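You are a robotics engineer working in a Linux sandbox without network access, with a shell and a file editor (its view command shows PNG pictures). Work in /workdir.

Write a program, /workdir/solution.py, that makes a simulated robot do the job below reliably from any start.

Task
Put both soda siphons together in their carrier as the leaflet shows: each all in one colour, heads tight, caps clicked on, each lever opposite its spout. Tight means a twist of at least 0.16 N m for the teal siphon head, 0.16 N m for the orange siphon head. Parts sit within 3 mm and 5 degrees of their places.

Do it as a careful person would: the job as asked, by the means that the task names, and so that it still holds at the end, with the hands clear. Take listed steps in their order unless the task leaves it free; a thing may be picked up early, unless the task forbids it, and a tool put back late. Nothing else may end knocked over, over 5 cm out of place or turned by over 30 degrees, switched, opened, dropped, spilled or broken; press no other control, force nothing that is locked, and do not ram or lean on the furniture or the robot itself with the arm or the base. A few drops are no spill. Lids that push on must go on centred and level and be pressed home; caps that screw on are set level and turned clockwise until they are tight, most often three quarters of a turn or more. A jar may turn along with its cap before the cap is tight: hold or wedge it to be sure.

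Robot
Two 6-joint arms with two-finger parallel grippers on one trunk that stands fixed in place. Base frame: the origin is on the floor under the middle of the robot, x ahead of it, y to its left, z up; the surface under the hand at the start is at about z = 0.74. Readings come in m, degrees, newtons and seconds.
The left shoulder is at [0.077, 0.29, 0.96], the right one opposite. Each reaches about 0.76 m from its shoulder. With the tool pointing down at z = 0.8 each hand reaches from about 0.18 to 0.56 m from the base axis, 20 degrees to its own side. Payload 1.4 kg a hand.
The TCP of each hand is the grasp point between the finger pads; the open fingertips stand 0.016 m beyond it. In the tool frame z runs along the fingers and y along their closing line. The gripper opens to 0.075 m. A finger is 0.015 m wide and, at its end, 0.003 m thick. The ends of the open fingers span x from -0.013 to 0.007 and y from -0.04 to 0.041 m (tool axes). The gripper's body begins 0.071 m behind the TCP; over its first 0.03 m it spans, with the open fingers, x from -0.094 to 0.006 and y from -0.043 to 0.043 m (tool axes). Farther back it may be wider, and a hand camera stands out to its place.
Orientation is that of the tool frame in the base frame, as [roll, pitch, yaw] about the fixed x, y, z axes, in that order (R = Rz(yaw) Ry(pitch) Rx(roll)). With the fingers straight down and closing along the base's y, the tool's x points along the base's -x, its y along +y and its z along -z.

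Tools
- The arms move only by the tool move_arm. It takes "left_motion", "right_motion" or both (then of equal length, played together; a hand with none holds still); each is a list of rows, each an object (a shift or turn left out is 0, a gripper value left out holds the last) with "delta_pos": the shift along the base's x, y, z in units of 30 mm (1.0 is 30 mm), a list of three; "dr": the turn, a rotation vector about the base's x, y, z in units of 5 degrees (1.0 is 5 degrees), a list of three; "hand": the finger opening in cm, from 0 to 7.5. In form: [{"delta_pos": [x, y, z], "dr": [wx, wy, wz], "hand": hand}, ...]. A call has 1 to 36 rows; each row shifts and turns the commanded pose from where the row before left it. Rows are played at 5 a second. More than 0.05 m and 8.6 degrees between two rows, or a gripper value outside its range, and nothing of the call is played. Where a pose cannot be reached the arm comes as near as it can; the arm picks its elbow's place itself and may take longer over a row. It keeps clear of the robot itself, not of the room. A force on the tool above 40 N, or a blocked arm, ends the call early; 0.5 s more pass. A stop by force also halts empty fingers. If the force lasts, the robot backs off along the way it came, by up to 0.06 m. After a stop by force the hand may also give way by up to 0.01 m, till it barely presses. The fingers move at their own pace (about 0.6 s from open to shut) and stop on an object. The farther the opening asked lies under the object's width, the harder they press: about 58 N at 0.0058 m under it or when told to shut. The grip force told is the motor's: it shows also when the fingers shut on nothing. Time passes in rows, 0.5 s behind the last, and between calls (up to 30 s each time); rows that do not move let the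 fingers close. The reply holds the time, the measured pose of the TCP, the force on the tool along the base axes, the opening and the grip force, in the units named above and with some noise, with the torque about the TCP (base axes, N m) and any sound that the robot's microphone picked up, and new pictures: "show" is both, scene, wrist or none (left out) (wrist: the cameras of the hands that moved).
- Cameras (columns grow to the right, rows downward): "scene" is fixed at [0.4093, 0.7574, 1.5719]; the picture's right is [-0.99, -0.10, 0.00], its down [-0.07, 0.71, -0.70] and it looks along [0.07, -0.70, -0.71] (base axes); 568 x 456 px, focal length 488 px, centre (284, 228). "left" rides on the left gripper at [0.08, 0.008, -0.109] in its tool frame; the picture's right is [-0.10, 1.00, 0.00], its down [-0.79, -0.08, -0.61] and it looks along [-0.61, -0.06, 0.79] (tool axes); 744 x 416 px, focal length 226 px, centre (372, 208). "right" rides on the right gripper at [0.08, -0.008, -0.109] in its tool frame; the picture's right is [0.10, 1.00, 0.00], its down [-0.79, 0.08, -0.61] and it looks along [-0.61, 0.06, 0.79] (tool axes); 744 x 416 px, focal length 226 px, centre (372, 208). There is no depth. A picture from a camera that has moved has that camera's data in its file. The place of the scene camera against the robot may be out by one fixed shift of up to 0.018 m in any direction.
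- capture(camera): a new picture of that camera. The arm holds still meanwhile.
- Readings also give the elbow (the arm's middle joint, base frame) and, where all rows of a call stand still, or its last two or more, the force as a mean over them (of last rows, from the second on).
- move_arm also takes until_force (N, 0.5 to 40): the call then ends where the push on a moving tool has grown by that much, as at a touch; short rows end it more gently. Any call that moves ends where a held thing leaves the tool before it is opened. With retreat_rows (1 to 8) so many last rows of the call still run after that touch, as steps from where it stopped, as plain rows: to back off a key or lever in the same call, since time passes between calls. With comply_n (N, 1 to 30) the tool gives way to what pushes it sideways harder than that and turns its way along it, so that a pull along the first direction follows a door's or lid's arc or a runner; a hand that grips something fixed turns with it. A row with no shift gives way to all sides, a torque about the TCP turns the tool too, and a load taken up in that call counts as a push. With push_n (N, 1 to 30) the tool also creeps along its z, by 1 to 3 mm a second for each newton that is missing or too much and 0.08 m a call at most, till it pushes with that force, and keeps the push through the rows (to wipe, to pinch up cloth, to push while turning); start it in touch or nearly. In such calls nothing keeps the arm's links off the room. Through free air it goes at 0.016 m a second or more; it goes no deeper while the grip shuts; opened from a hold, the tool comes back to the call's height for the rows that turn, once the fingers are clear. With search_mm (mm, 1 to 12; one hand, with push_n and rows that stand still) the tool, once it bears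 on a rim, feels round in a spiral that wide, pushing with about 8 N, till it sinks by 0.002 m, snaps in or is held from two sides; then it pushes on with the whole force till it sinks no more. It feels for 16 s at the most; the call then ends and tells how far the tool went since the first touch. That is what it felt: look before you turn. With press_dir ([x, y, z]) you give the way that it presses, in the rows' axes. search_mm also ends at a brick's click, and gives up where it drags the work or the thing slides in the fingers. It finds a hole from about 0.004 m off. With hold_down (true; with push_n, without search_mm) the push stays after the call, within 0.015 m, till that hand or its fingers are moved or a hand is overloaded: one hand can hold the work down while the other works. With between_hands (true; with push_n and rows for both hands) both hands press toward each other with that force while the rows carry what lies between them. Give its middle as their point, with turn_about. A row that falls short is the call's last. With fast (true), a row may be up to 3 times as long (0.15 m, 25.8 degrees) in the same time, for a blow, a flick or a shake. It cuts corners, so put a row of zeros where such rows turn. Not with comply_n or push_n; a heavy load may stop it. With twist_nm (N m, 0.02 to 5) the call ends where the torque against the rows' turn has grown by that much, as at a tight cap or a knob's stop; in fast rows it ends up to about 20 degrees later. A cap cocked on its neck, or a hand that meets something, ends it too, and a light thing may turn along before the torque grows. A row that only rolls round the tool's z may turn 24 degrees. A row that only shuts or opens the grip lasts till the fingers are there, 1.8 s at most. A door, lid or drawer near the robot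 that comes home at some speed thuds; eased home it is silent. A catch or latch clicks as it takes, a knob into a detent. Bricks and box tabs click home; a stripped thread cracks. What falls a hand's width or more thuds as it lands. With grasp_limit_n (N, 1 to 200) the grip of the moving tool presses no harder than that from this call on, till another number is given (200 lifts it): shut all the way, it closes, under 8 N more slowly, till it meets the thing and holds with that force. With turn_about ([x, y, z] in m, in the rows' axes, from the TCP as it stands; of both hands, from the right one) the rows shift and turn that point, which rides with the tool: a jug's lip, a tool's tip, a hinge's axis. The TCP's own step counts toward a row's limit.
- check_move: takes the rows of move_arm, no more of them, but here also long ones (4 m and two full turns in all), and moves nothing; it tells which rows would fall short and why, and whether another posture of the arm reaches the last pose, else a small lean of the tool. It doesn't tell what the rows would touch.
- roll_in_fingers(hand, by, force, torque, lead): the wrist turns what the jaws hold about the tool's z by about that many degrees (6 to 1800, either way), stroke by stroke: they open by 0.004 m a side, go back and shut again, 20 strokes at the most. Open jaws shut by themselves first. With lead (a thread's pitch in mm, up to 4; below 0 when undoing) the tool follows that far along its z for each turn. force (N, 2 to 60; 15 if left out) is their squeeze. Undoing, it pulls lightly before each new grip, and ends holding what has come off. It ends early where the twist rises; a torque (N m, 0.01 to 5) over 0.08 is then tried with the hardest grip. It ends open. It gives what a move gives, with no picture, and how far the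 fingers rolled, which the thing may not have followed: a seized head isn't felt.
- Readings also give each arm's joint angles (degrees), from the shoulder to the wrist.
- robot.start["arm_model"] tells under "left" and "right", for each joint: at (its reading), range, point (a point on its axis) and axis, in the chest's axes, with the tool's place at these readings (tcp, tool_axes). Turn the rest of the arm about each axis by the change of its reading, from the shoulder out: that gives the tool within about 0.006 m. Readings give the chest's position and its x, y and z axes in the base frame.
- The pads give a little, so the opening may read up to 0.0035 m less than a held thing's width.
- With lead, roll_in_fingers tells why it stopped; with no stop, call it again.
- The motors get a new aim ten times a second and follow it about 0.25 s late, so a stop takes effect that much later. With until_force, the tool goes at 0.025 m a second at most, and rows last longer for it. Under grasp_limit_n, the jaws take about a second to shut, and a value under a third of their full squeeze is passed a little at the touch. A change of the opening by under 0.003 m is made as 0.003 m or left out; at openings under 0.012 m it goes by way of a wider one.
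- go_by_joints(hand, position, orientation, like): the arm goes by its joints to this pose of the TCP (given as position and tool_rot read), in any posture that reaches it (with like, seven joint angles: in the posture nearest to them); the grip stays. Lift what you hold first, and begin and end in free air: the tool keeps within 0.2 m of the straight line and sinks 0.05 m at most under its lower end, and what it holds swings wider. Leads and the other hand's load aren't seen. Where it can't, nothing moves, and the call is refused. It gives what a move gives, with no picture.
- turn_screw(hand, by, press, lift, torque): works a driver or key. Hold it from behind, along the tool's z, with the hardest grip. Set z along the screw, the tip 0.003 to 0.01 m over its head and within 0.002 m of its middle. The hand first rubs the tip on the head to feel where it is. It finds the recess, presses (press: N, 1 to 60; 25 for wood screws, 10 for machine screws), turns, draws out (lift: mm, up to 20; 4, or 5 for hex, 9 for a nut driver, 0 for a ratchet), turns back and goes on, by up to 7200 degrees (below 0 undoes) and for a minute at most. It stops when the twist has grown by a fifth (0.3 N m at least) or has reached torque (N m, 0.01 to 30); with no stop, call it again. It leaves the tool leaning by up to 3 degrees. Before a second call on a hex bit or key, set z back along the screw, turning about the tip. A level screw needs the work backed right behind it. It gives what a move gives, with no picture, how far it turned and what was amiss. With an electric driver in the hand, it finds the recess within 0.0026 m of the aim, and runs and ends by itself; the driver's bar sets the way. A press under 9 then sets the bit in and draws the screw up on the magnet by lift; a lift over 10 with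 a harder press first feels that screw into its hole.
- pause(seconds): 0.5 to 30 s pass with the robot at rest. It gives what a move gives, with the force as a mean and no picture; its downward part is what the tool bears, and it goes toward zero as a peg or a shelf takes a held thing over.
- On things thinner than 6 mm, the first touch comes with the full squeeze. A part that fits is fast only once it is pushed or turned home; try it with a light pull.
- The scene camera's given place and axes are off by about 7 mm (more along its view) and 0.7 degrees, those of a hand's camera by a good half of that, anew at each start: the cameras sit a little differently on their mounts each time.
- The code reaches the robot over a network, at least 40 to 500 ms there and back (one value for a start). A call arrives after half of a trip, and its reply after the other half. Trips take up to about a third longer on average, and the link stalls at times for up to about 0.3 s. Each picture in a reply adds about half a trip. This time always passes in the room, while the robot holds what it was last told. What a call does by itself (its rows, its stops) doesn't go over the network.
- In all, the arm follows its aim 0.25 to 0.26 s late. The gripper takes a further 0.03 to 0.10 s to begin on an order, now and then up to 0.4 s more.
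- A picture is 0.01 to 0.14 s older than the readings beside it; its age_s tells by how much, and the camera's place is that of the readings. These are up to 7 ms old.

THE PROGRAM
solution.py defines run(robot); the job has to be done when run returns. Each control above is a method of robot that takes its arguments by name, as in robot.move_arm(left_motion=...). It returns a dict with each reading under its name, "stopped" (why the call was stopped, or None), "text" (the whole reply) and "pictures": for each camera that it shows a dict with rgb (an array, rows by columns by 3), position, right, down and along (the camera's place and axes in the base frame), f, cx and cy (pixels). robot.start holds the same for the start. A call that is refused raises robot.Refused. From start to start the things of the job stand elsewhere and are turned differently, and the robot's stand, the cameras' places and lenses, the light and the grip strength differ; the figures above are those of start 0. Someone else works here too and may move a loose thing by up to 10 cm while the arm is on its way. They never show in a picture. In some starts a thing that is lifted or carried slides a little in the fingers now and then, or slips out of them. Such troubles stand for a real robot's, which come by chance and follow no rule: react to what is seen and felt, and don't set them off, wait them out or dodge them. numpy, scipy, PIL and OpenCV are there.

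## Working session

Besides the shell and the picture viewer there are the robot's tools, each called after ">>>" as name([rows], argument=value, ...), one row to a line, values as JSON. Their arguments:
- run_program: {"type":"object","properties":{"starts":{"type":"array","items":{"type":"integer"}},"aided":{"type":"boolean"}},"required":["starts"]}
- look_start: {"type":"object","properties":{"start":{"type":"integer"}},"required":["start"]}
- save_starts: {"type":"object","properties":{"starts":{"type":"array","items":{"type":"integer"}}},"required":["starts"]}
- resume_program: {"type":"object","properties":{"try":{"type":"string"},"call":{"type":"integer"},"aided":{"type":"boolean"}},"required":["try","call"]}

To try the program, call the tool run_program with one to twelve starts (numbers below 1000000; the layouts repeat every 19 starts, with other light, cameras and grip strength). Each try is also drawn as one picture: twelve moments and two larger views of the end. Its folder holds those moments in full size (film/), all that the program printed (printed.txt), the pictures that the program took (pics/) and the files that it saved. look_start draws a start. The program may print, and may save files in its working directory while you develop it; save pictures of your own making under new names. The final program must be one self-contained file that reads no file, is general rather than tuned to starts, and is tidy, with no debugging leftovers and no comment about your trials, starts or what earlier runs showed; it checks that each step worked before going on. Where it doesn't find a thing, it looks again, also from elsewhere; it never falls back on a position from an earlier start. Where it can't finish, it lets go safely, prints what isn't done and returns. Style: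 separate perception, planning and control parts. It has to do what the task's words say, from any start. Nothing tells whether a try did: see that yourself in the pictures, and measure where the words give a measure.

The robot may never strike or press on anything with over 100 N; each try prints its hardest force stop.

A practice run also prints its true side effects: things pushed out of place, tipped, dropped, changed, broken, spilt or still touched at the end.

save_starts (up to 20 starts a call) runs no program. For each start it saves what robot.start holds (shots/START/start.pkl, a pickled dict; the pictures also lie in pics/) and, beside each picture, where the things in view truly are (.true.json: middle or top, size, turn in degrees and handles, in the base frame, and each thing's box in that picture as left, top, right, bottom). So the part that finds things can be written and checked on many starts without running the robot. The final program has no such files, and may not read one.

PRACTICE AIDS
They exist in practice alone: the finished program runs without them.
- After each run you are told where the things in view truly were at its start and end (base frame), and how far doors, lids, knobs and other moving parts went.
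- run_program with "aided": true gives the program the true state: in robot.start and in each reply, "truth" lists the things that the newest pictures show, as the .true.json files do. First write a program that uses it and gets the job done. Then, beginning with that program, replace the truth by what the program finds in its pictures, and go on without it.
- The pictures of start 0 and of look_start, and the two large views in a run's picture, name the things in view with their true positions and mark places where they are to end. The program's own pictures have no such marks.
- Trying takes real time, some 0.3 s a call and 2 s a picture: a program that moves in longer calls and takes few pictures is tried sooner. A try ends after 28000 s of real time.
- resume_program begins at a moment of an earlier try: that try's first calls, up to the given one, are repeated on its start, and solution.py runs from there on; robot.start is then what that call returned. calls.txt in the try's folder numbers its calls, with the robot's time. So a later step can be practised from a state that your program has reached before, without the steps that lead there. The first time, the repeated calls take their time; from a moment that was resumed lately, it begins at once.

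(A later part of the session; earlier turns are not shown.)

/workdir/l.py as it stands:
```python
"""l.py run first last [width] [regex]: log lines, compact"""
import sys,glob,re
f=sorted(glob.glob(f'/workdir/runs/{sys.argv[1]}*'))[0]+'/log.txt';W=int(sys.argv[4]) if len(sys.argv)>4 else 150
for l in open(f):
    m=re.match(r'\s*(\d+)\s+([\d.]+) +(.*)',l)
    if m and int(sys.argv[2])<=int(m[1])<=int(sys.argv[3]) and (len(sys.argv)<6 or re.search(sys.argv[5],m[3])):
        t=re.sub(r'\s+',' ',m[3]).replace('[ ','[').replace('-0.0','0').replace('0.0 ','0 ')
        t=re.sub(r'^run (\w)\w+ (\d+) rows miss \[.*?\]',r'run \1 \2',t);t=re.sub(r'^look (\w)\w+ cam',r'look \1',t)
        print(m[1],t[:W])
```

```bash
cd /workdir; wc -l src/*.py; cat src/job.py
```

```text
   211 src/control.py
   184 src/debug.py
   231 src/find.py
   185 src/geometry.py
   755 src/job.py
    69 src/parts.py
   498 src/plan.py
   139 src/shapes.py
   185 src/view.py
   468 src/world.py
  2925 total
# ======================================================================================
# Control: moving through free air and looking about
# ======================================================================================

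# Tool poses of the left hand that overlook the table from a safe height: x, y, bearing, tilt, roll.
LOOKOUTS = [(0.35, 0.25, -10, 6, 70), (0.37, 0.12, -30, 8, -15), (0.48, 0.14, -10, 30, 10), (0.48, 0.4, -5, 30, -20), (0.34, 0.35, 15, 6, -60)]


class Scout:
    """Both arms and all cameras, working on the estimate of the world."""

    def __init__(self, robot):
        self.robot, self.world = robot, World(robot.start)
        self.arms = {hand: Arm(robot, self.world, hand) for hand in self.world.hands.values()}

    def go(self, hand, goal, gap=None):
        """Takes a hand to a posture if there is a free way."""
        route = find_route(self.world, hand, goal, max(hand.gap, gap or 0))
        if route is not None and (gap is not None or span(hand.reading, goal) > 0.02):
            self.arms[hand].follow_route(route, gap)
        return route is not None

    def park(self, hand):
        return self.go(hand, parking_posture(self.world, hand))

    def travel(self, hand, postures, gap=None):
        """Takes a hand to the first of these postures; the other hand makes way for all of them."""
        other, widest = self.world.other(hand), max(hand.gap, gap or 0)
        if not np.isfinite(postures).all():
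            return False
        crowded = min(clearance(hand, postures, widest, other.bodies()) - clearance(hand, postures, widest, [])) < -0.01
        return not crowded and self.go(hand, postures[0], gap) or self.park(other) and self.go(hand, postures[0], gap)

    def watch(self, hand, points, **wishes):
        """Takes a hand's camera to where it sees the points."""
        goal = find_viewpoint(self.world, hand, points, **wishes)
        return goal is not None and self.go(hand, goal)

    def look(self, name, with_fingers=False):
        picture = self.robot.capture(camera=name)['pictures'][name]
        return self.world.take_in(self.world.view_of(name, picture), with_fingers)

    def find(self, things, views, near=None):
        """Seeks in so many of the latest views those of the things that are unknown or were missed.

        Returns the points where one of them may be, though the views don't settle it.
        """
        world = self.world
        finder, new, hints = Finder(world, world.views[-views:]), [], []
        for thing in [thing for thing in things if thing.missed or not thing.found]:
            hints += finder.find(thing, near)
            new += [thing] * thing.found
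        for tube in world.tubes:
            if world.stand in new and not tube.found and not tube.upset:
                tube.reset(world.stand.T @ tube.berths[0][1], six((0.3 * MM, 0.3 * MM, 0), (DEG, DEG, 0)), Thing.SNUG, world.stand)
        for rider in [thing for thing in world.known() if any(support in new for support in thing.supports())]:
            rider.missed = False
        for view in finder.views if new else []:
            world.fit(view, new)
        return hints

    def tour(self, hand, wanted, scatter=0.0):
        """Looks over the hand's half of the table, seeking the wanted things in each picture."""
        sign = 1 if hand.side == 'left' else -1
        for k, lookout in enumerate(LOOKOUTS):
            x, y, bearing, tilt, roll = self.world.chance.normal(lookout, scatter * np.array([0.03, 0.06, 15, 6, 15]))
            goal = hand.readings_for(tool_pose((x, sign * y, 0.99 + 0.03 * scatter), sign * bearing * DEG, tilt * DEG, sign * roll * DEG))
            if (np.isfinite(strain(goal)) and clearance(hand, goal[None], 0.075, obstacles_for(self.world, hand))[0] > 0.015
                    and self.travel(hand, goal[None], (0.075, 0.03)[k % 2])):
                self.look(hand.side, with_fingers=not scatter)
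                for hint in self.find(wanted, 3)[:scatter > 0]:
                    self.glance(hint, nearest=0.22, least_drop=40 * DEG)
                    self.find(wanted, 2)
                if not scatter:
                    self.world.table_edge = Finder(self.world, self.world.views).table_edge() or self.world.table_edge
                elif all(thing.found for thing in wanted):
                    return
        self.park(hand)

    def survey(self):
        """Finds the big things first and learns the arms' errors from them, then finds the small ones."""
        world = self.world
        big = [world.carrier, *world.bottles, world.stand]
        for name in ('scene', *world.hands):
            self.look(name, with_fingers=True)
            world.table_edge = Finder(world, world.views).table_edge() or world.table_edge
            self.find(big, 3)
        for hand in self.arms:
            self.tour(hand, big)
        self.look('scene')
        self.find(big, World.MEMORY)
        world.go_over()
        world.leaflet.reset(Finder(world, world.views).leaflet_pose(), np.zeros(6), Thing.SLIDES)
        wanted = [thing for thing in world.things if thing.kind != 'tube']
        self.find(wanted, World.MEMORY)
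        for hand in self.arms:
            wanted = [thing for thing in wanted if not thing.found]
            if wanted:
                self.tour(hand, wanted, scatter=1.0)

    def empty_hands(self, point):
        """The hands that hold nothing, the one whose arm stands nearer to a point first."""
        return sorted((hand for hand in self.arms if self.world.load_of(hand) is None), key=lambda hand: norm(point - hand.foot.T[:3, 3]))

    def glance(self, point, **wishes):
        """Looks at a point from somewhere new, with an empty hand's camera if one can get there."""
        for hand in self.empty_hands(point):
            if self.watch(hand, np.array([point]), varied=True, **wishes):
                return self.look(hand.side)
        return self.look('scene')

    def check_spin(self, thing, views, least=0.0):
        """Turns a head or cap to where its spout or lever shows in the latest views, if it is off by `least` or more.

        Views from its side tell little and are left out. Returns whether the others show it clearly.
        """
        telling = [view for view in self.world.views[-views:] if abs(unit(view.camera.T[:3, 3] - thing.middle) @ thing.T[:3, 1]) < 0.75]
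        error, clear = Finder(self.world, telling).spin_error(thing)
        thing.put(thing.T @ turn('z', error * (abs(error) >= least)), thing.parent)
        return clear

    def read_spin(self, thing):
        self.look('scene')
        for views in (2, 3, 4):
            self.glance(carry(thing.T, thing.shape.solids[-1].skin.mean(0)), least_drop=50 * DEG)
            if self.check_spin(thing, views):
                break

    def shows_in(self, part, support, seat, cameras):
        """Whether a part can be seen at about a seat in its support."""
        top = carry(seat, part.shape.skin.max(0) * UP)
        part.reset(seat, np.zeros(6), Thing.LOOSE if part.kind in ('bottle', 'seal') else Thing.SNUG, support)
        part.loosen(six((0.7 * MM, 0.7 * MM, 1.5 * MM), DEG), pose(top))
        sightings = [self.look(name).get(part) for name in cameras]
        for _ in range(2):
            if not any(sighting and sighting.proves for sighting in sightings):
                sightings.append(self.glance(top).get(part))
        part.missed = not any(sighting and sighting.proves for sighting in sightings)
        return not part.missed

    def search(self, thing):
        """Seeks a thing that is unknown or was missed: in the holes nearby, around its last place, then all over the table."""
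        world, last, hints = self.world, thing.middle, []
        for support, place in [(thing.parent, inverse(thing.parent.T) @ thing.T)] if thing.supports() else thing.berths:
            if support in world.known() and norm((support.T @ place)[:2, 3] - last[:2]) < 0.06:
                if self.shows_in(thing, support, support.T @ place, ()):
                    return None if thing.kind in ROUND else self.read_spin(thing)
                thing.lose()
        for name in ('scene', *world.hands):
            self.look(name)
        for looks in range(3, 8) if thing.found or thing.upset else ():
            if looks > 3:
                self.glance(hints[0] if hints and looks % 2 else last, nearest=0.25, least_drop=40 * DEG)
            hints = self.find([thing], looks, near=(last, 0.14 + 0.04 * (looks - 3)))
            if thing.found:
                break
            thing.upset = True
        for hand in self.empty_hands(last) * 2:
            if not thing.found:
                self.tour(hand, [thing], scatter=1.0)
        thing.upset |= thing.found
        if thing.found and thing.kind in HANDLING and thing.kind != 'bottle':
            self.look_closer(thing)
        if not thing.found:
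            raise Setback(f'the {thing.name} is nowhere to be seen')

    def look_closer(self, part):
        """Finds a small part anew from nearby; from afar, its ways to rest look much alike."""
        point, part.found = part.middle, False
        for drop in (25 * DEG, 50 * DEG):
            self.glance(point, least_drop=drop)
        self.find([part], 5, near=(point, 0.05))

    def review(self, things):
        """Searches for those of the things that are in doubt, each after what it stands on."""
        for thing in things:
            for each in (*thing.supports()[::-1], thing):
                if (each.missed or not each.found) and each.parent not in self.arms:
                    self.search(each)


# ======================================================================================
# Control: taking things and putting them down
# ======================================================================================

# For each kind of part: the grip's force in N, how much that may squash it, and how high it is lifted.
HANDLING = {'bottle': (40, 5 * MM, 0.063), 'seal': (1.5, 9 * MM, 0.04), 'tube': (20, 5 * MM, 0.075),
            'head': (40, 5 * MM, 0.045), 'pin': (25, 5 * MM, 0.04), 'cap': (25, 5 * MM, 0.04)}


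class Handler(Scout):
    """Moves loose parts."""

    def hover(self, hand, tool, rise, gap=None):
        """Takes a hand to straight above a pose."""
        self.arms[hand].reset_command()
        if not self.travel(hand, hand.readings_for(shift(z=[rise, 0]) @ tool), gap):
            raise Setback(f'the {hand.name} finds no free way')
        self.arms[hand].clear_height = tool[2, 3] + rise

    def rise(self, hand):
        """Lifts a hand straight up from among the things, as far as it reaches. An empty finger that snags is drawn back first."""
        arm = self.arms[hand]
        heights = np.linspace(arm.clear_height - hand.T[2, 3], 0, 12)
        reached = np.isfinite(strain(hand.readings_for(shift(z=heights) @ hand.T), DEG))
        if reached.any() and heights[reached][0] > 5 * MM:
            low, high = hand.T, shift(z=heights[reached][0]) @ hand.T
            arm.glide(high)
            if high[2, 3] - hand.T[2, 3] > 0.014 and not arm.shut:
                for tool in (shift(z=3 * MM) @ low, shift(z=3 * MM) @ low @ shift(z=-0.035), high @ shift(z=-0.035)):
                    arm.glide(tool)

    def check_sight(self, hand, *things):
        """Looks with a hand's camera, and makes sure that the things are still where they are believed."""
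        self.arms[hand].check_grip()
        for load in self.world.loads():
            load.shake(3 if load.missed else 0.3)
        self.look(hand.side)
        for thing in things:
            if thing.missed:
                raise Setback(f"the {thing.name} isn't where it was")

    def approach(self, part, leg):
        """Brings the fingers to a part. Returns False if it turns out to lie too far from where the leg was planned."""
        hand, arm = leg.hand, self.arms[leg.hand]
        grasp = inverse(part.T) @ leg.tool

        def target(height=0.0):
            return shift(z=height) @ off_table(part.T @ grasp, leg.gap)

        self.hover(hand, leg.tool, leg.rise, leg.gap)
        for thing in (part, *part.supports()):
            thing.shake()
        self.check_sight(hand, part, *part.supports())
        if (abs(mismatch(leg.tool, part.T @ grasp)) > six(0.01, 8 * DEG)).any():
            return False
        arm.trim(shift(z=leg.rise) @ part.T @ grasp, six((3 * MM, 3 * MM, 12 * MM), 4 * DEG), pulses=5)
        delicate = leg.makeshift or hand.reading[2] < Arm.STRETCHED
        arm.glide(target(0.012 if delicate else 0.005))
        self.check_sight(hand)
        arm.trim(target(), six(MM, 2 * DEG))
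        if delicate:
            part.shake()
            self.check_sight(hand, part)
            arm.trim(target(), six(MM, 2.5 * DEG), pulses=6)
        return (abs(mismatch(hand.T, target())) < six(4 * MM, 8 * DEG)).all()

    def take(self, part, leg):
        """Gets hold of a part and lifts it. The fingers centre it, and in a proper grasp they square it up."""
        hand, (force, squash, _) = leg.hand, HANDLING[part.kind]
        if not self.approach(part, leg):
            return self.rise(hand)
        for squeeze in ((7, 20) if part.kind == 'head' else (min(force, 7),)) if leg.makeshift else (force,):
            self.arms[hand].fingers(0, squeeze)
        if hand.gap < 2 * MM or not (leg.makeshift or -squash < hand.gap - leg.width < 2 * MM):
            part.lose()
            raise Setback(f'the fingers missed the {part.name}')
        held = inverse(hand.T) @ part.T
        if leg.makeshift:
            held = shift(y=-(held @ leg.grasp)[1, 3]) @ held
        else:
            nearest = held[:3, 3] - (held[:3, 3] @ held[:3, 2]) * held[:3, 2]
            squaring = np.cross(held[:3, 2], held[:3, 2] * (1, 0, 1))
            held = shift(y=-nearest[1]) @ about(nearest, displacement(six(0, squaring))) @ held
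            if part.kind == 'cap' and leg.firm:
                held = held @ turn('z', wrap((heading(held[1]) - FLATS[0]) * len(FLATS)) / len(FLATS))
        part.reset(hand.T @ held, np.zeros(6), Thing.IN_GRIP, hand)
        part.firm = leg.firm
        part.shake(3 if leg.makeshift else 1)
        if leg.makeshift:
            self.draw_in(hand, part)
        self.rise(hand)
        self.check_sight(hand, part)

    def draw_in(self, hand, part):
        """Draws a pinched part nearer, just above the table if there is room, so that it is easier to reach should it slip."""
        inward = unit((hand.foot.T[:3, 3] - part.middle) * (1, 1, 0))
        tools = pose(np.outer([0.01, 0.02, 0.03, 0.04], inward) + 0.007 * UP) @ hand.T
        obstacles = [(shape, T, margin + 0.008) for shape, T, margin in obstacles_for(self.world, hand)]
        if (clearance(hand, hand.readings_for(tools), hand.gap, obstacles, part) > 2 * MM).all():
< truncated lines 293-486 >
...     kicks = arm.kicks
        for _ in range(8):
            left = joint.offset()[2] - (joint.depth - 0.005)
            if left < 0.7 * MM:
                break
            arm.pulse(np.eye(6)[1] * min(left, 0.003) / norm(arc))
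        arm.kicks = kicks  # kicks that met the base teach nothing about the joints
        if joint.depth > 0.015 or part.kind == 'cap':
            self.look_at_joint(hand, joint, observer)
        if joint.offset()[2] > joint.depth - (0.8 if part.kind == 'seal' else 2.5) * MM:
            raise Setback(f"the {part.name} doesn't go in")
        if abs(joint.offset()[5]) > 2.8 * DEG and part.kind == 'cap':
            raise Setback(f"the {part.name}'s lever isn't opposite the spout yet")

    def push_home(self, hand, joint, observer):
        """Lowers a part that has entered, and presses it where it needs that."""
        arm, kind = self.arms[hand], joint.part.kind
        if kind == 'cap':
            arm.fingers(0, 50)
            arm.heard = ''
            for force in (18, 22, 26):
                with contextlib.suppress(Setback):
                    arm.press(force)
                joint.fast = 'snap' in arm.heard
                if joint.fast or joint.part.parent is not hand:
                    return
        elif kind == 'head':
            arm.press(5)
        elif kind == 'tube':
            arm.glide(joint.tool(joint.depth - 0.022), step=0.005, free=False)
            self.look_at_joint(hand, joint, observer)
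            if joint.offset()[2] > joint.depth - 0.012 or joint.part.lean > ASKEW:
                raise Setback(f'the {joint.part.name} sticks')
        for _ in range(2):
            if joint.offset()[2] > 2.5 * MM and kind not in ('cap', 'head'):
                arm.glide(joint.tool(0), step=0.004 + 0.03 * joint.offset()[2], free=False)
        self.check_sight(hand)
        if joint.offset()[2] > 6.5 * MM:
            raise Setback(f'the {joint.part.name} stops short of its seat')

    def confirm(self, joint, cameras):
        """Looks whether a part that is no longer held sits in its seat."""
        part, kind = joint.part, joint.part.kind
        top, seat = part.shape.skin.max(0) * UP, joint.seat()
        if self.shows_in(part, joint.base, seat @ turn('z', joint.offset()[5]), cameras):
            aside, height = norm((carry(part.T, top) - carry(joint.seat(), top))[:2]), joint.offset()[2]
            allowed = {'bottle': 5, 'cap': 0.8}.get(kind, 2.5) * MM
            joint.confirmed = aside < 3 * MM and height < allowed and part.lean < 0.7 * ASKEW
        joint.confirmed |= joint.fast
        if joint.confirmed:
            part.play = Thing.LOOSE if kind == 'seal' else Thing.SNUG
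            play = 1.0 if kind in ('bottle', 'head') else 0.3
            part.expect(joint.seat(), six((play * MM, play * MM, (1.3 if kind == 'head' else 0.3) * MM), (play * DEG, play * DEG, 1)), joint.base)
        return joint.confirmed

    def fit(self, joint):
        """Brings a part to its base and puts it home."""
        part = joint.part
        joint.tries, joint.confirmed = joint.tries + 1, False
        self.review([joint.base, part])
        if part.parent is joint.base and self.confirm(joint, ()):
            return
        for load in self.world.loads():
            if load is not part or joint.tries % 3 == 0:
                self.put_aside(load)
        self.review([part])
        hand = self.bring(part, joint.goals, joint.rises)
        for thing in (joint.base, *joint.base.supports()):
            thing.shake()
        self.check_sight(hand, part, joint.base, *joint.base.supports())
        observer = self.call_observer(hand, joint)
        self.line_up(hand, joint, observer)
        self.enter(hand, joint, observer)
        self.push_home(hand, joint, observer)
        self.release(hand, part, joint.base, Thing.LOOSE)
        self.arms[hand].clear_height = hand.T[2, 3] + 0.04
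        self.rise(hand)
        if not self.confirm(joint, [hand.side, observer]):
            raise Setback(f"the {part.name} doesn't sit in its place")
        if part.kind == 'cap' and self.check_spin(part, 2) and abs(joint.offset()[5]) > 5 * DEG:
            print(f"Not done: the {part.name} has locked with its lever not quite opposite the spout")


# ======================================================================================
# The job: screwing a head on
# ======================================================================================

class Thread:
    """A head on its bottle, and what is known of the turning so far."""
    PITCH, FOOT, SEAT = 0.003, 0.154, 0.145

    def __init__(self, joint):
        self.joint, self.head, self.bottle = joint, joint.part, joint.base
        self.turned, self.free_torques, self.hard_strokes, self.hard_turn = 0.0, [], 0, 0.0
        self.faced = False

    def height(self):
        return (inverse(self.bottle.T) @ self.head.T)[2, 3]

    def tight(self):
        """The head is down on its seat, and has gone on resisting while the bottle was pressed into its pocket."""
        return self.hard_strokes >= 2 or self.hard_turn > 500 * DEG

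    def advance(self, angle):
        """Moves the head's estimate by a clockwise turn."""
        sink = np.clip(self.PITCH * angle / (2 * math.pi), 0, max(self.height() - self.SEAT, 0))
        self.head.put(self.head.T @ turn('z', -angle) @ shift(z=-sink), self.bottle)
        self.head.loosen(six((0.2 * MM, 0.2 * MM, 0.1 * MM + 0.6 * sink), 0.3 * DEG), self.head.T)
        self.bottle.loosen(six((0.7 * MM, 0.7 * MM, 0), (0.2 * DEG, 0.2 * DEG, 0)), self.bottle.T)
        self.bottle.parent.shake()
        self.turned += angle


class Step:
    def __init__(self, name, colour, done, action):
        self.name, self.colour, self.done, self.action, self.tries = name, colour, done, action, 0


def open_steps(steps):
    """The steps that aren't done, less those whose work a later step has already covered."""
    return [step for k, step in enumerate(steps) if not any(later.done() for later in steps[k:] if later.colour == step.colour)]


class Assembler(Fitter):
    """Takes the leaflet's steps in their order."""
    TRIES, PATIENCE = 8, 4000  # for each step, and seconds for the whole job

    def swing_to(self, sweep, bearing):
        """Takes the open fingers around the head to a bearing, and shuts them on it."""
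        hand, arm, head = sweep.hand, self.arms[sweep.hand], sweep.head
        now = sweep.bearing()
        if norm(hand.T[:3, 3] - sweep.tool(now)[:3, 3]) > 0.012 or not sweep.last - 0.2 < now < sweep.first + 0.2:
            self.hover(hand, sweep.tool(bearing), 0.035, Sweep.OPEN + 0.01)
            self.check_sight(hand, head)
            arm.trim(sweep.tool(bearing, 0.035), six((3 * MM, 3 * MM, 12 * MM), 4 * DEG), pulses=5)
            arm.glide(sweep.tool(bearing, 0.003))
        else:
            arm.reset_command()
            way = eased(3 + int(abs(bearing - now) / (6 * DEG)))
            arm.run(hand.readings_for(sweep.tool(now + (bearing - now) * way, 0.001 + 0.005 * np.sin(math.pi * way) ** 0.5)))
        self.check_sight(hand, head, head.parent)
        arm.trim(sweep.tool(bearing), six((1.5 * MM, 1.5 * MM, 1.2 * MM), (2.5 * DEG, 2.5 * DEG, 5 * DEG)))
        arm.fingers(0, 40)
        if not 22 * MM < hand.gap < 36 * MM:
            raise Setback(f'the fingers missed the {head.name}')

    def stroke(self, thread, sweep, angle, push, exactly=False):
        """Turns the head clockwise by an angle while pushing down. Returns the torque about the upright at the end."""
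        hand, arm = sweep.hand, self.arms[sweep.hand]
        leeway = np.clip((sweep.first - sweep.last - abs(angle)) / 2, 0, 12 * DEG)  # at some bearings, the shutting fingers turn the head
        self.swing_to(sweep, (sweep.first + sweep.last + angle) / 2 + self.world.chance.uniform(-leeway, leeway))
        start, way = sweep.bearing(), eased(4 + int(abs(angle) / (5 * DEG)))
        end = np.clip(start - angle, sweep.last - 2 * DEG, sweep.first + 2 * DEG)
        rows = np.arange(len(way))
        pushes = np.minimum(push * np.minimum((rows + 1) / 4, 1), 10 + 2.5 * rows[::-1])
        try:
            torque = arm.bear_down(hand.readings_for(sweep.tool(start + (end - start) * way)), pushes)
            if exactly:
                arm.trim(sweep.tool(end), six(2 * MM, (2.5 * DEG, 2.5 * DEG, DEG)), pulses=5)
        finally:
            thread.advance(start - sweep.bearing())
        arm.fingers(Sweep.OPEN)
        return torque

    def sweep_for(self, thread):
        self.review([thread.head])
        sweep = find_sweep(self.world, thread.head)
        if sweep is None:
            raise Setback(f'no hand can turn the {thread.head.name}')
        other = self.world.other(sweep.hand)
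        postures = sweep.hand.readings_for(sweep.tool(np.linspace(sweep.first, sweep.last, 9)))
        if clearance(sweep.hand, postures, Sweep.OPEN, other.bodies()).min() < 0.035:
            self.park(other)
        return sweep

    def tighten(self, thread):
        """Screws the head down stroke by stroke. Pushing down wedges the bottle against turning along."""
        sweep = self.sweep_for(thread)
        while not thread.tight():
            thread.joint.fast = thread.height() < thread.FOOT - 1.5 * MM
            if thread.turned > 500 * DEG and not thread.joint.fast:
                thread.turned, thread.joint.confirmed = 0.0, False
                raise Setback(f"the {thread.head.name}'s thread doesn't take")
            if thread.turned > 2200 * DEG:
                raise Setback(f"the {thread.head.name} doesn't get tight")
            hard, before = thread.height() < thread.SEAT + 1.5 * MM or thread.turned > 1150 * DEG, thread.turned
            torque = self.stroke(thread, sweep, sweep.first - sweep.last, 20 if hard else 8)
            if not hard:
                thread.free_torques.append(torque)
            elif thread.height() < thread.SEAT + 1.2 * MM:
                thread.hard_turn += thread.turned - before
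                thread.hard_strokes += torque > np.median(thread.free_torques or [0.1]) + 0.08
        thread.joint.place = shift(z=thread.SEAT)
        thread.head.expect(thread.joint.seat(), six(0.3 * MM, (0.3 * DEG, 0.3 * DEG, 1)), thread.bottle)

    def face_front(self, thread):
        """Turns the tight head on, with its bottle, till the spout points to the carrier's front."""
        head, carrier = thread.head, self.world.carrier
        for rounds_left in range(6, -1, -1):
            for hand in self.arms:
                self.rise(hand)
            self.read_spin(head)
            ahead = wrap(heading(head.T[:2, 0]) - heading(carrier.T[:2, 0] * -np.sign(carrier.T[0, 0])))
            if abs(ahead) < (2.2 if rounds_left > 3 else 3) * DEG or not rounds_left:
                break
            angle, sweep = (ahead + 25 * DEG) % (2 * math.pi) - 25 * DEG, self.sweep_for(thread)
            for strokes in range(math.ceil(abs(angle) / (sweep.first - sweep.last)), 0, -1):
                before = thread.turned
                self.stroke(thread, sweep, angle / strokes, 2, exactly=strokes == 1)
                angle -= thread.turned - before
        thread.faced = True

    def clear_the_way(self):
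        """Moves those parts elsewhere that would be hard to get at once the siphons stand in the carrier."""
        world = self.world
        siphons = [(part.shape, world.carrier.T @ shift(0, y, POCKET_FLOOR + z), 0) for y in (POCKET_Y, -POCKET_Y)
                   for part, z in ((world.bottles[0], 0), (world.heads[0], Thread.SEAT))]
        for part in (*world.seals, *world.heads, *world.pins, *world.caps):
            for _ in range(4):
                for load in world.loads():
                    self.put_aside(load)
                self.review([part])
                leg = any_take(world, part, siphons)
                if leg is not None and not leg.shaky:
                    break
                self.take_anyhow(part)

    def steps(self):
        """The leaflet's steps: what each is called, which siphon it is for, a test of whether it is done, and the action."""
        world = self.world
        seals, tubes, pins = (sorted(pair, key=lambda part: -part.T[1, 3]) for pair in (world.seals, world.tubes, world.pins))
        side = np.sign(world.carrier.T[1, 1])
        joints = ([Joint(bottle, world.carrier, shift(0, side * y, POCKET_FLOOR), 33, 63, 0.8) for bottle, y in zip(world.bottles, (POCKET_Y, -POCKET_Y))]
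                  + [Joint(*pair, shift(z=0.148), 7, 35, 0.35) for pair in zip(seals, world.bottles)]
                  + [Joint(*pair, shift(z=0.033), 130, 155, 0.4) for pair in zip(tubes, world.bottles)]
                  + [Joint(*pair, shift(z=Thread.FOOT), 9, 50, 0.45) for pair in zip(world.heads, world.bottles)]
                  + [Joint(*pair, shift(z=0.036), 20, 45, 0.35) for pair in zip(pins, world.heads)]
                  + [Joint(*pair, shift(z=0.0463), 9.5, 45, 0.35) for pair in zip(world.caps, world.heads)])
        steps = []
        for k, joint in enumerate(joints):
            colour = world.bottles[k % 2].colour
            steps.append(Step(f'fitting the {joint.part.kind}', colour, joint.made, functools.partial(self.fit, joint)))
            if joint.part.kind == 'head':
                thread = Thread(joint)
                steps += [Step('tightening the head', colour, thread.tight, functools.partial(self.tighten, thread)),
                          Step('turning the spout to the front', colour, lambda thread=thread: thread.faced, functools.partial(self.face_front, thread))]
        return steps

    def attempt(self, action, recovering):
        """Returns whether an action went through without a setback."""
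        try:
            if recovering:
                self.recover()
            action()
            return True
        except (Setback, ValueError) as setback:
            print(f'Setback: {setback}')
            return False

    def leave(self):
        """Puts down what is still held, and takes the hands clear."""
        for hand in self.arms:
            self.rise(hand)
        for load in self.world.loads():
            self.put_aside(load)
        for hand in self.arms:
            self.park(hand)

    def work(self):
        went_well = any(self.attempt(self.survey, k > 0) for k in range(3))
        went_well = any(self.attempt(self.clear_the_way, k > 0 or not went_well) for k in range(3))
        steps = self.steps()
        while (step := next(iter(open_steps(steps)), None)) and step.tries < self.TRIES and self.world.clock < self.PATIENCE:
            step.tries += 1
            went_well = self.attempt(step.action, not went_well)
        any(self.attempt(self.leave, k > 0 or not went_well) for k in range(3))
        for step in open_steps(steps):
            print(f'Not done: {step.name} of the {step.colour} siphon')


def run(robot):
    Assembler(robot).work()
```

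```bash
cd /workdir; python3 l.py 040_start408 640 930 190 "RESPUN|STROKE|SPIN|spin|face_front|tighten|confirm|fit|look_at_joint" | head -80
```

```text
644 STROKE 100 push 20 Mz 0.16 turned 1298 height 144.4 spin 172 []
652 STROKE 100 push 20 Mz 0.21 turned 1398 height 144.3 spin 72 []
652 STEP face_front orange head
656 RESPUN orange head 0.5 now 161.3 False []
658 RESPUN orange head 22.2 now -176.5 True []
669 STROKE 91 push 2 Mz 0.11 turned 1490 height 144.9 spin 2 []
677 STROKE 91 push 2 Mz 0.08 turned 1581 height 144.9 spin -90 []
686 STROKE 92 push 2 Mz 0.11 turned 1673 height 144.9 spin 180 []
690 RESPUN orange head -1.5 now -92.2 False []
691 RESPUN orange head -0.6 now -92.8 True []
691 STEP fit brass pin
758 confirm 
760 confirmed True [0.3 0.2 0.1 0.1 0.4 0] []
760 STEP fit brass pin
807 confirm 
809 confirmed True [0.2 0.5 -0.3 -0.4 0 0.0] []
809 STEP fit teal cap
812 RESPUN teal cap 2.3 now -71.1 True []
832 RESPUN teal head 0.2 now -90.3 True []
832 RESPUN teal cap 0 now -90.5 False []
838 RESPUN teal head -0.1 now -90.4 True []
838 RESPUN teal cap 0 now -89.6 False []
844 RESPUN teal head 0.1 now -90.2 True []
844 RESPUN teal cap 0 now -89.7 False []
849 confirm 
851 confirmed True [0 -0.1 0.1 -0.2 0.1 0.5] []
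851 RESPUN teal cap -0.1 now -89.9 False []
851 STEP fit orange cap
854 RESPUN orange cap 0.6 now 114.1 True []
878 RESPUN orange cap -0.4 now -120.7 True []
898 RESPUN orange head 11.7 now -80.8 True []
898 RESPUN orange cap 0 now -92.7 False []
901 RESPUN orange head 0.2 now -80.5 True []
901 RESPUN orange cap 0 now -81.0 False []
907 RESPUN orange head -0.2 now -80.8 True []
907 RESPUN orange cap 67.1 now -13.4 False []
919 RESPUN orange head 0 now -80.8 True []
919 RESPUN orange cap 0 now -80.2 False []
```

```bash
cd /workdir; sed -n 290,490p src/job.py
```

```text
        def target(height=0.0):
            return shift(z=height) @ off_table(shift(z=MM) @ leg.place @ inverse(part.T) @ hand.T, hand.gap + OPENING)

        self.hover(hand, leg.tool, leg.rise)
        self.check_sight(hand)
        arm.glide(target(6 * MM), free=not part.missed)
        self.check_sight(hand)
        if not part.missed:
            arm.trim(target(), six((5 * MM, 5 * MM, 1.2 * MM), (1.5 * DEG, 1.5 * DEG, 4 * DEG)), part.middle, pulses=8)
        drop = carry(leg.place, part.shape.solids[0].skin)[:, 2].min() - TABLE
        landing = pose((part.middle - carry(leg.place, part.shape.middle)) * (1, 1, 0) - drop * UP) @ leg.place
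        self.release(hand, part, None, Thing.SLIDES)
        part.reset(landing, 2 * Thing.SLIDES + (abs(landing[2, 2]) < 0.5) * six(0.2 * MM, DEG), Thing.SLIDES)
        part.upset = True
        self.rise(hand)
        self.check_sight(hand, part)

    def put_aside(self, part):
        """Sets a held part down on a free spot of the table; if the hold doesn't allow that, just above it or on its edge."""
        for drop, tipped in ((0, 0), (0.008, 0), (0.02, 0), (0.003, 20), (0.003, 40), (0.003, 90)):
            tables = table_poses(self.world, part, tipped)
            leg = Transfer(self.world, part, shift(z=drop) @ np.concatenate(tables), (0, 0.045)).best_leg() if tables else None
            if leg is not None:
                self.set_down(part, leg)
                part.missed = tipped > 0
                return
        raise Setback(f'there is nowhere to put the {part.name} down')

    def rake(self, part, tube):
        """Draws a part along the table with the foot of a dip tube, and finds it again."""
        world = self.world
        self.review([tube])
        hand = self.bring(tube, lambda: rake_poses(*rake_line(world, part)), lambda: (HANDLING['tube'][2], 0.045))
        arm = self.arms[hand]
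        for height in (0.012, 0.0):
            part.shake()
            self.check_sight(hand, tube, part)
            self.look('scene')
            start, end = rake_line(world, part)
            arm.trim(pose(start + height * UP - tube.T[:3, 3]) @ hand.T, six(1.5 * MM, 5 * DEG), tube.T[:3, 3], pulses=8)
        tools = pose(np.linspace(0, end - tube.T[:3, 3], 12)) @ hand.T
        free = clearance(hand, hand.readings_for(tools), hand.gap, obstacles_for(world, hand, [part]), tube) > 2 * MM
        part.lose()
        for tool in tools[np.logical_and.accumulate(free)][-1:]:
            arm.glide(tool, step=0.005, free=False)
        arm.glide(pose(0.01 * unit(start - end) + 0.004 * UP) @ hand.T, free=False)
        self.rise(hand)
        self.search(part)
        self.put_aside(tube)
        self.look_closer(part)
        self.review([part])

    def take_anyhow(self, part):
        """Takes a part that lies awkwardly on the table, by whatever hold can be had; for want of a fair one, rakes it instead."""
        world, on_table = self.world, part.parent is None
        leg = any_take(world, part) if on_table else None
        tubes = [tube for tube in world.tubes if tube.parent not in world.bottles]
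        if (leg is None or leg.shaky) and on_table and tubes and part.kind not in ('bottle', 'tube'):
            return self.rake(part, min(tubes, key=lambda tube: norm(tube.middle - part.middle)))
        if leg is None:
            part.missed = True
            raise Setback(f'no hand can get at the {part.name}')
        self.take(part, leg)

    def bring(self, part, goals, rises):
        """Gets hold of a part so that it can go to one of the goals, and hovers with it over that one."""
        for _ in range(10):
            held = part.parent in self.arms
            if part.kind == 'cap' and not held and abs(part.T[2, 2]) > 0.5:
                self.read_spin(part)
            leg = next_leg(self.world, part, goals(), rises())
            if leg is None:
                (self.put_aside if held else self.take_anyhow)(part)
            elif not held:
                self.take(part, leg)
            elif not leg.at_goal:
                self.set_down(part, leg)
            else:
                self.hover(leg.hand, leg.tool, leg.rise)
                return leg.hand
        raise Setback(f'there is no way to bring the {part.name} to its place')

    def recover(self):
        """After a setback, makes sure of what the hands still hold, and lifts them from among the things."""
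        next(iter(self.arms.values())).wait(1.5)
        for hand, arm in self.arms.items():
            with contextlib.suppress(Setback):
                arm.check_grip()
            if arm.shut and self.world.load_of(hand) is None:
                arm.fingers(max(arm.opening, hand.gap + 0.008))
            with contextlib.suppress(Setback):
                self.rise(hand)


# ======================================================================================
# The job: fitting a part to its base
# ======================================================================================

ASKEW = 12 * DEG


class Joint:
    """How a part sits on its base: where, how deep in, how high above that it is clear, and how nearly it must be aimed."""

    def __init__(self, part, base, place, depth, rise, aim):
        self.part, self.base, self.place = part, base, place
        self.depth, self.rise, self.aim = depth * MM, rise * MM, aim * MM
        self.confirmed = False  # the part was seen in its seat
        self.fast = False  # it has clicked on, or its thread has taken: it must not be lifted again
        self.tries = 0
        part.berths.append((base, place))

    def made(self):
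        part = self.part
        return self.fast or self.confirmed and part.found and part.parent is self.base and not part.missed and part.lean < ASKEW

    def goals(self):
        return self.base.T @ self.place @ turn('z', SPINS[:1 if self.part.kind == 'cap' else None])

    def rises(self):
        """How high the part must be lifted from where it is, and from how high it comes down on its base."""
        return self.rise if self.part.parent is self.base else HANDLING[self.part.kind][2], self.rise

    def seat(self, height=0.0):
        """The part's pose at a height above its home; all but caps may keep the turn that they have."""
        T = self.base.T @ self.place
        spin = 0 if self.part.kind == 'cap' else heading((inverse(T) @ self.part.T)[:2, 0])
        return T @ turn('z', spin) @ shift(z=height)

    def tool(self, height):
        """The pose of the hand that holds the part there."""
        return self.seat(height) @ inverse(self.part.T) @ self.part.parent.T

    def offset(self):
        """Where the part is, seen from its seat."""
        return mismatch(np.eye(4), inverse(self.seat()) @ self.part.T)


class Fitter(Handler):
    """Fits parts together."""

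    def call_observer(self, hand, joint):
        """Brings the other hand's camera to see the joint from the side. Returns the name of the camera that watches."""
        other, seated = self.world.other(hand), hand.readings_for(joint.tool(0))
        points = carry(joint.seat(), np.outer([0.004, 0.008, 0.012], UP) + joint.depth * UP)
        watched = self.watch(other, points, across=unit((points[0] - hand.camera.T[:3, 3]) * (1, 1, 0)),
                             also_clear=hand.bodies(seated) if np.isfinite(seated).all() else (), varied=joint.tries > 1)
        return other.side if watched else 'scene'

    def look_at_joint(self, hand, joint, observer):
        self.check_sight(hand, joint.part, joint.base)
        self.look(observer)
        if joint.part.missed and observer != 'scene':
            raise Setback(f'the {joint.part.name} has shifted in the fingers')
        if joint.part.kind == 'tube' and any(seal.parent is joint.base and seal.lean > ASKEW for seal in self.world.seals):
            raise Setback('the seal sits askew')
        if joint.part.kind == 'cap':
            self.check_spin(joint.base, 5)
            self.check_spin(joint.part, 2, least=8 * DEG)

    def line_up(self, hand, joint, observer):
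        """Holds the part square to its base, a little above the hole."""
        arm, height = self.arms[hand], joint.depth + 0.012
        arm.glide(joint.tool(height))
        for _ in range(2):
            self.look_at_joint(hand, joint, observer)
            turned = abs(joint.offset()[3:]).max()
            arm.trim(joint.tool(height), six((2 * MM, 2 * MM, 4 * MM), 1.2 * DEG), joint.part.T[:3, 3], pulses=8)
            if turned < 5 * DEG:
                break
        arm.glide(joint.tool(joint.depth + 0.006), step=0.004)

    def enter(self, hand, joint, observer):
        """Aims the part at its hole along the arc that the shoulder alone will give, then lowers it along that arc."""
        arm, part = self.arms[hand], joint.part
        tolerance = six((joint.aim, joint.aim, 1.5 * MM), (2.2 * DEG, 2.2 * DEG, 1.3 * DEG if part.kind == 'cap' else 5 * DEG))
        for looks in range(6):
            arc = joint_twists(hand.frames(hand.reading), joint.seat(joint.depth)[:3, 3])[:3, 1]
            start, axes = pose(-unit(arc) * 3.5 * MM) @ joint.tool(joint.depth), along(np.zeros(3), arc)[:3, :3]
            if looks and abs(arm.error(start, part.T[:3, 3], tolerance, axes)[0]).max() < 1.2 + 0.2 * looks:
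                break
            arm.trim(start, tolerance, part.T[:3, 3], axes, pulses=14)
            self.look_at_joint(hand, joint, observer)
        kicks = arm.kicks
        for _ in range(8):
            left = joint.offset()[2] - (joint.depth - 0.005)
            if left < 0.7 * MM:
                break
            arm.pulse(np.eye(6)[1] * min(left, 0.003) / norm(arc))
        arm.kicks = kicks  # kicks that met the base teach nothing about the joints
        if joint.depth > 0.015 or part.kind == 'cap':
            self.look_at_joint(hand, joint, observer)
        if joint.offset()[2] > joint.depth - (0.8 if part.kind == 'seal' else 2.5) * MM:
            raise Setback(f"the {part.name} doesn't go in")
        if abs(joint.offset()[5]) > 2.8 * DEG and part.kind == 'cap':
            raise Setback(f"the {part.name}'s lever isn't opposite the spout yet")

    def push_home(self, hand, joint, observer):
        """Lowers a part that has entered, and presses it where it needs that."""
        arm, kind = self.arms[hand], joint.part.kind
```

```bash
cd /workdir; python3 l.py 040_start408 652 700 200; python3 l.py 040_start408 890 935 200; grep -n "408" -A25 runs/040_start408/printed.txt | head -5; ls runs/040_start408
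```

```text
652 fingers (0.047,) 47.2
652 STROKE 100 push 20 Mz 0.21 turned 1398 height 144.3 spin 72 []
652 STEP face_front orange head
653 run r 5 [0.6 -0.2 -3.0 -0.2 0.2 -0.1]
654 look s 0.1mm 0.00deg wcarrier:259/98 tbottle:78/99 obottle:44/99^1.1 bstand:70/99 thead:108/99^1.4 ohead:98/99^1.6 bpin:45/99 bpin:44/99
654 watch left
655 run l 17 [0.1 0 -1.8 0.2 0.2 -0.2]
655 watching True from [-180.92 202.04 135.39]
656 look l 1.0mm 0.04deg wcarrier:57/99^1.3 tbottle:115/99^1.4 obottle:165/99 thead:250/99^1.3 ohead:204/99 bpin:78/98
656 RESPUN orange head 0.5 now 161.3 False []
656 watch left
657 run l 15 [1.0 -0.1 -1.2 0 0.1 -0.2]
657 watching True from [-245.43 179.19 255. ]
658 look l 0.3mm 0.08deg wcarrier:120/99 tbottle:45/99 obottle:90/99 thead:158/98 ohead:59/99
658 RESPUN orange head 22.2 now -176.5 True []
658 park left
659 run l 23 [-1.4 0.1 -1.4 -0.2 0.2 -0.2]
659 sweep right 80 -20.0
662 run r 24 [-0.6 -0.4 -1.0 -0.2 0.2 -0.1]
663 look r 1.2mm 0.02deg thead:77/87^1.4 ohead:438/98^1.8
663 trim 0 calls [-0.8 0.9 1.1 0.3 -0.2 0.3] -> [-0.8 0.9 1.1 0.3 -0.2 0.3] True
664 run r 4 [-0.4 -1.1 -2.5 -0.2 0.1 -0.2]
665 look r 0.1mm 0.02deg tbottle:87/99 obottle:229/99 thead:51/98 ohead:357/97
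665 trim 0 calls [0.8 0.9 -0.7 0.2 -0.1 0.2] -> [0.8 0.9 -0.7 0.2 -0.1 0.2] True
666 fingers (0, 40) 31.2
669 fingers (0.047,) 47.2
669 STROKE 91 push 2 Mz 0.11 turned 1490 height 144.9 spin 2 []
672 run r 18 [-1.1 0.3 -1.6 -0.3 0.2 0]
673 look r 0.2mm 0.05deg tbottle:82/99 obottle:227/99^1.0 thead:49/98 ohead:366/99
673 trim 0 calls [0 -1.1 0.7 0.3 -0.2 0.3] -> [0 -1.1 0.7 0.3 -0.2 0.3] True
674 fingers (0, 40) 31.6
677 fingers (0.047,) 47.6
677 STROKE 91 push 2 Mz 0.08 turned 1581 height 144.9 spin -90 []
680 run r 17 [-0.5 0.4 0.4 -0.2 0.1 0.0]
681 look r 0.2mm 0.12deg tbottle:122/99 obottle:209/98^1.7 thead:73/99 ohead:306/99^1.9
682 trim 1 calls [0.5 -2.6 -1.3 0.3 -0.3 0.2] -> [0.3 -1.1 -0.1 0.6 -0.4 0.4] True
683 fingers (0, 40) 32.8
685 trim 0 calls [-1.7 -0.4 0.1 0 0.1 -0.3] -> [-1.7 -0.4 0.1 0 0.1 -0.3] True
686 fingers (0.047,) 46.4
686 STROKE 92 push 2 Mz 0.11 turned 1673 height 144.9 spin 180 []
687 run r 4 [-0.3 -0.4 -2.8 -0.3 0.4 0]
688 look s 0.0mm 0.00deg wcarrier:262/98 tbottle:78/99 obottle:44/99^1.4 bstand:72/99 thead:110/99 ohead:88/99^1.5 bpin:45/99 bpin:44/99
688 watch left
689 run l 21 [-1.7 0.8 -0.2 0 0 0]
689 watching True from [-205.24 227.93 255.41]
690 look l 0.8mm 0.09deg wcarrier:256/98^1.2 tbottle:68/99^1.1 obottle:70/99^1.7 bstand:184/99^1.6 thead:159/99^1.1 ohead:52/99^1.6 bpin:39/98^1.6
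690 RESPUN orange head -1.5 now -92.2 False []
690 watch left
690 watching True from [-205.48 225.98 256.1 ]
691 look l 0.2mm 0.02deg wcarrier:260/98 tbottle:65/99 obottle:70/99 bstand:184/99 thead:156/99 ohead:50/99 bpin:39/98
691 RESPUN orange head -0.6 now -92.8 True []
691 STEP fit brass pin
691 take brass pin left lean 45 at [0.48 0.03 0.74] q [-31. 38. 115. -20. -1. -1.]
693 park right
694 run r 29 [0.6 -0.4 0.1 -0.1 -0.1 0.2]
695 run l 23 [-1.2 1.6 -1.6 0.3 0.4 0.1]
696 look l 0.8mm 0.21deg wcarrier:749/99 tbottle:286/99 obottle:56/99 bstand:288/99 thead:198/99 tcap:206/99 bpin:150/99^1.1 bpin:78/99
696 trim 0 calls [1.8 -2.5 3.0 -0.6 -0.5 -0.2] -> [1.8 -2.5 3.0 -0.6 -0.5 -0.2] True
697 run l 4 [-0.7 1.2 -1.4 0.4 0.2 0.2]
698 look l 0.6mm 0.07deg wcarrier:531/99 tbottle:279/98 bstand:178/99 thead:110/98 tcap:212/99 bpin:159/99 bpin:72/99
890 look l 0.8mm 0.14deg wcarrier:331/99^1.6 tbottle:202/99^1.4 obottle:150/99^1.5 bstand:96/99^1.6 thead:223/95^1.2 ohead:98/98^1.4 tcap:105/99^1.2 ocap:128/99
893 run l 27 [-0.8 -0.5 -3.2 0.3 0.3 -0.2]
894 look l 0.2mm 0.06deg thead:71/97^1.2 ohead:282/99 tcap:374/97^1.3 ocap:152/99^5.7 bpin:92/99
894 watch right
895 run r 23 [0.5 0.6 -0.8 -0.1 0 0]
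895 watching True from [-69.8 -218.7 57.42]
895 line_up left q [-31. 40. 59. 27. 9. 6.]
896 run l 3 [-1.2 0 -6.1 0.5 0.6 -0.2]
897 look l 0.2mm 0.04deg obottle:113/99 thead:176/87 ohead:272/98 tcap:270/95 ocap:153/99
898 look r 0.4mm 0.14deg tbottle:25/94 obottle:80/99 thead:49/98 ohead:190/97 tcap:30/96 ocap:86/99^1.1
898 RESPUN orange head 11.7 now -80.8 True []
898 RESPUN orange cap 0 now -92.7 False []
898 OFFSET [2.4 -1.1 15.3 -0.3 0 -11.9] +- [0.2 0.2 0.1 0.3 0.4 0.2]
899 run l 4 [-1.2 -0.3 -1.8 0.1 0.4 -0.2]
899 trim 1 calls [2.6 -0.7 6.2 -0.3 0 11.9] -> [1.1 -0.1 1.8 -0.1 -0.3 0.2] True
900 look l 0.4mm 0.02deg obottle:86/99 thead:184/96 ohead:279/99 tcap:268/97 ocap:156/99 bpin:51/98
901 look r 0.2mm 0.04deg obottle:83/99 thead:51/98 ohead:199/98 tcap:44/96 ocap:84/99 bpin:32/97
901 RESPUN orange head 0.2 now -80.5 True []
901 RESPUN orange cap 0 now -81.0 False []
901 OFFSET [0.9 -0.7 19.8 -0.2 -0.5 -0.4] +- [0.2 0.2 0.1 0.2 0.4 0.2]
901 trim 0 calls [1.0 -0.5 1.7 -0.1 -0.6 0.4] -> [1.0 -0.5 1.7 -0.1 -0.6 0.4] True
902 run l 3 [0 2.9 -5.7 0.4 0.5 -0.1]
902 enter 
905 trim 3 calls [-0.4 -3.1 -3.2 0.5 -0.6 -0.1] -> [0.2 -0.2 0.9 -0.8 0 0.1] True
906 look l 0.4mm 0.03deg obottle:109/99 thead:250/97 ohead:269/99 tcap:204/96 ocap:156/99
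907 look r 0.1mm 0.03deg obottle:80/99 thead:49/97 ohead:192/98 tcap:36/96 ocap:86/99
907 RESPUN orange head -0.2 now -80.8 True []
907 RESPUN orange cap 67.1 now -13.4 False []
907 OFFSET [-0.1 0.1 14.2 0.9 -0.3 67.4] +- [0.2 0.3 0.1 0.4 0.3 0.2]
908 run l 16 [-0.1 0.9 -2.0 0.3 0.4 0.4]
917 trim 10 calls [0.1 0 1.2 -1.1 -1.6 67.4] -> [-0.3 0.1 -1.4 0.5 0.4 0.4] True
918 look l 2.2mm 0.17deg obottle:141/99^3.0 bstand:166/99^2.7 ohead:271/98^2.8 tcap:128/99^2.7 ocap:160/99
919 look r 0.1mm 0.02deg obottle:78/99 thead:49/98 ohead:189/98 tcap:26/95 ocap:99/97
919 RESPUN orange head 0 now -80.8 True []
919 RESPUN orange cap 0 now -80.2 False []
919 OFFSET [0.2 -1.6 9.3 -1.0 0.2 0.5] +- [0.1 0.3 0.1 0.4 0.3 0.2]
933 trim 14 calls [-0.4 -1.6 -3.7 1.0 0.1 0.5] -> [0.5 0.3 3.7 0.2 1.9 -0.5] False
934 look l 0.5mm 0.09deg obottle:107/99 bstand:165/99 ohead:330/98 tcap:364/99 ocap:157/99 bpin:44/96
935 look r 0.2mm 0.04deg obottle:84/99 thead:49/99 ohead:205/98 tcap:36/95 ocap:101/99
935 RESPUN orange head 0 now -80.8 False []
935 RESPUN orange cap 0 now -81.3 False []
935 OFFSET [-0.5 0.3 17.0 0.1 1.8 -0.5] +- [0.1 0.3 0.1 0.4 0.2 0.1]
calls.txt
film
film.png
log.pkl
log.txt
pics
printed.txt
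solution.py
```

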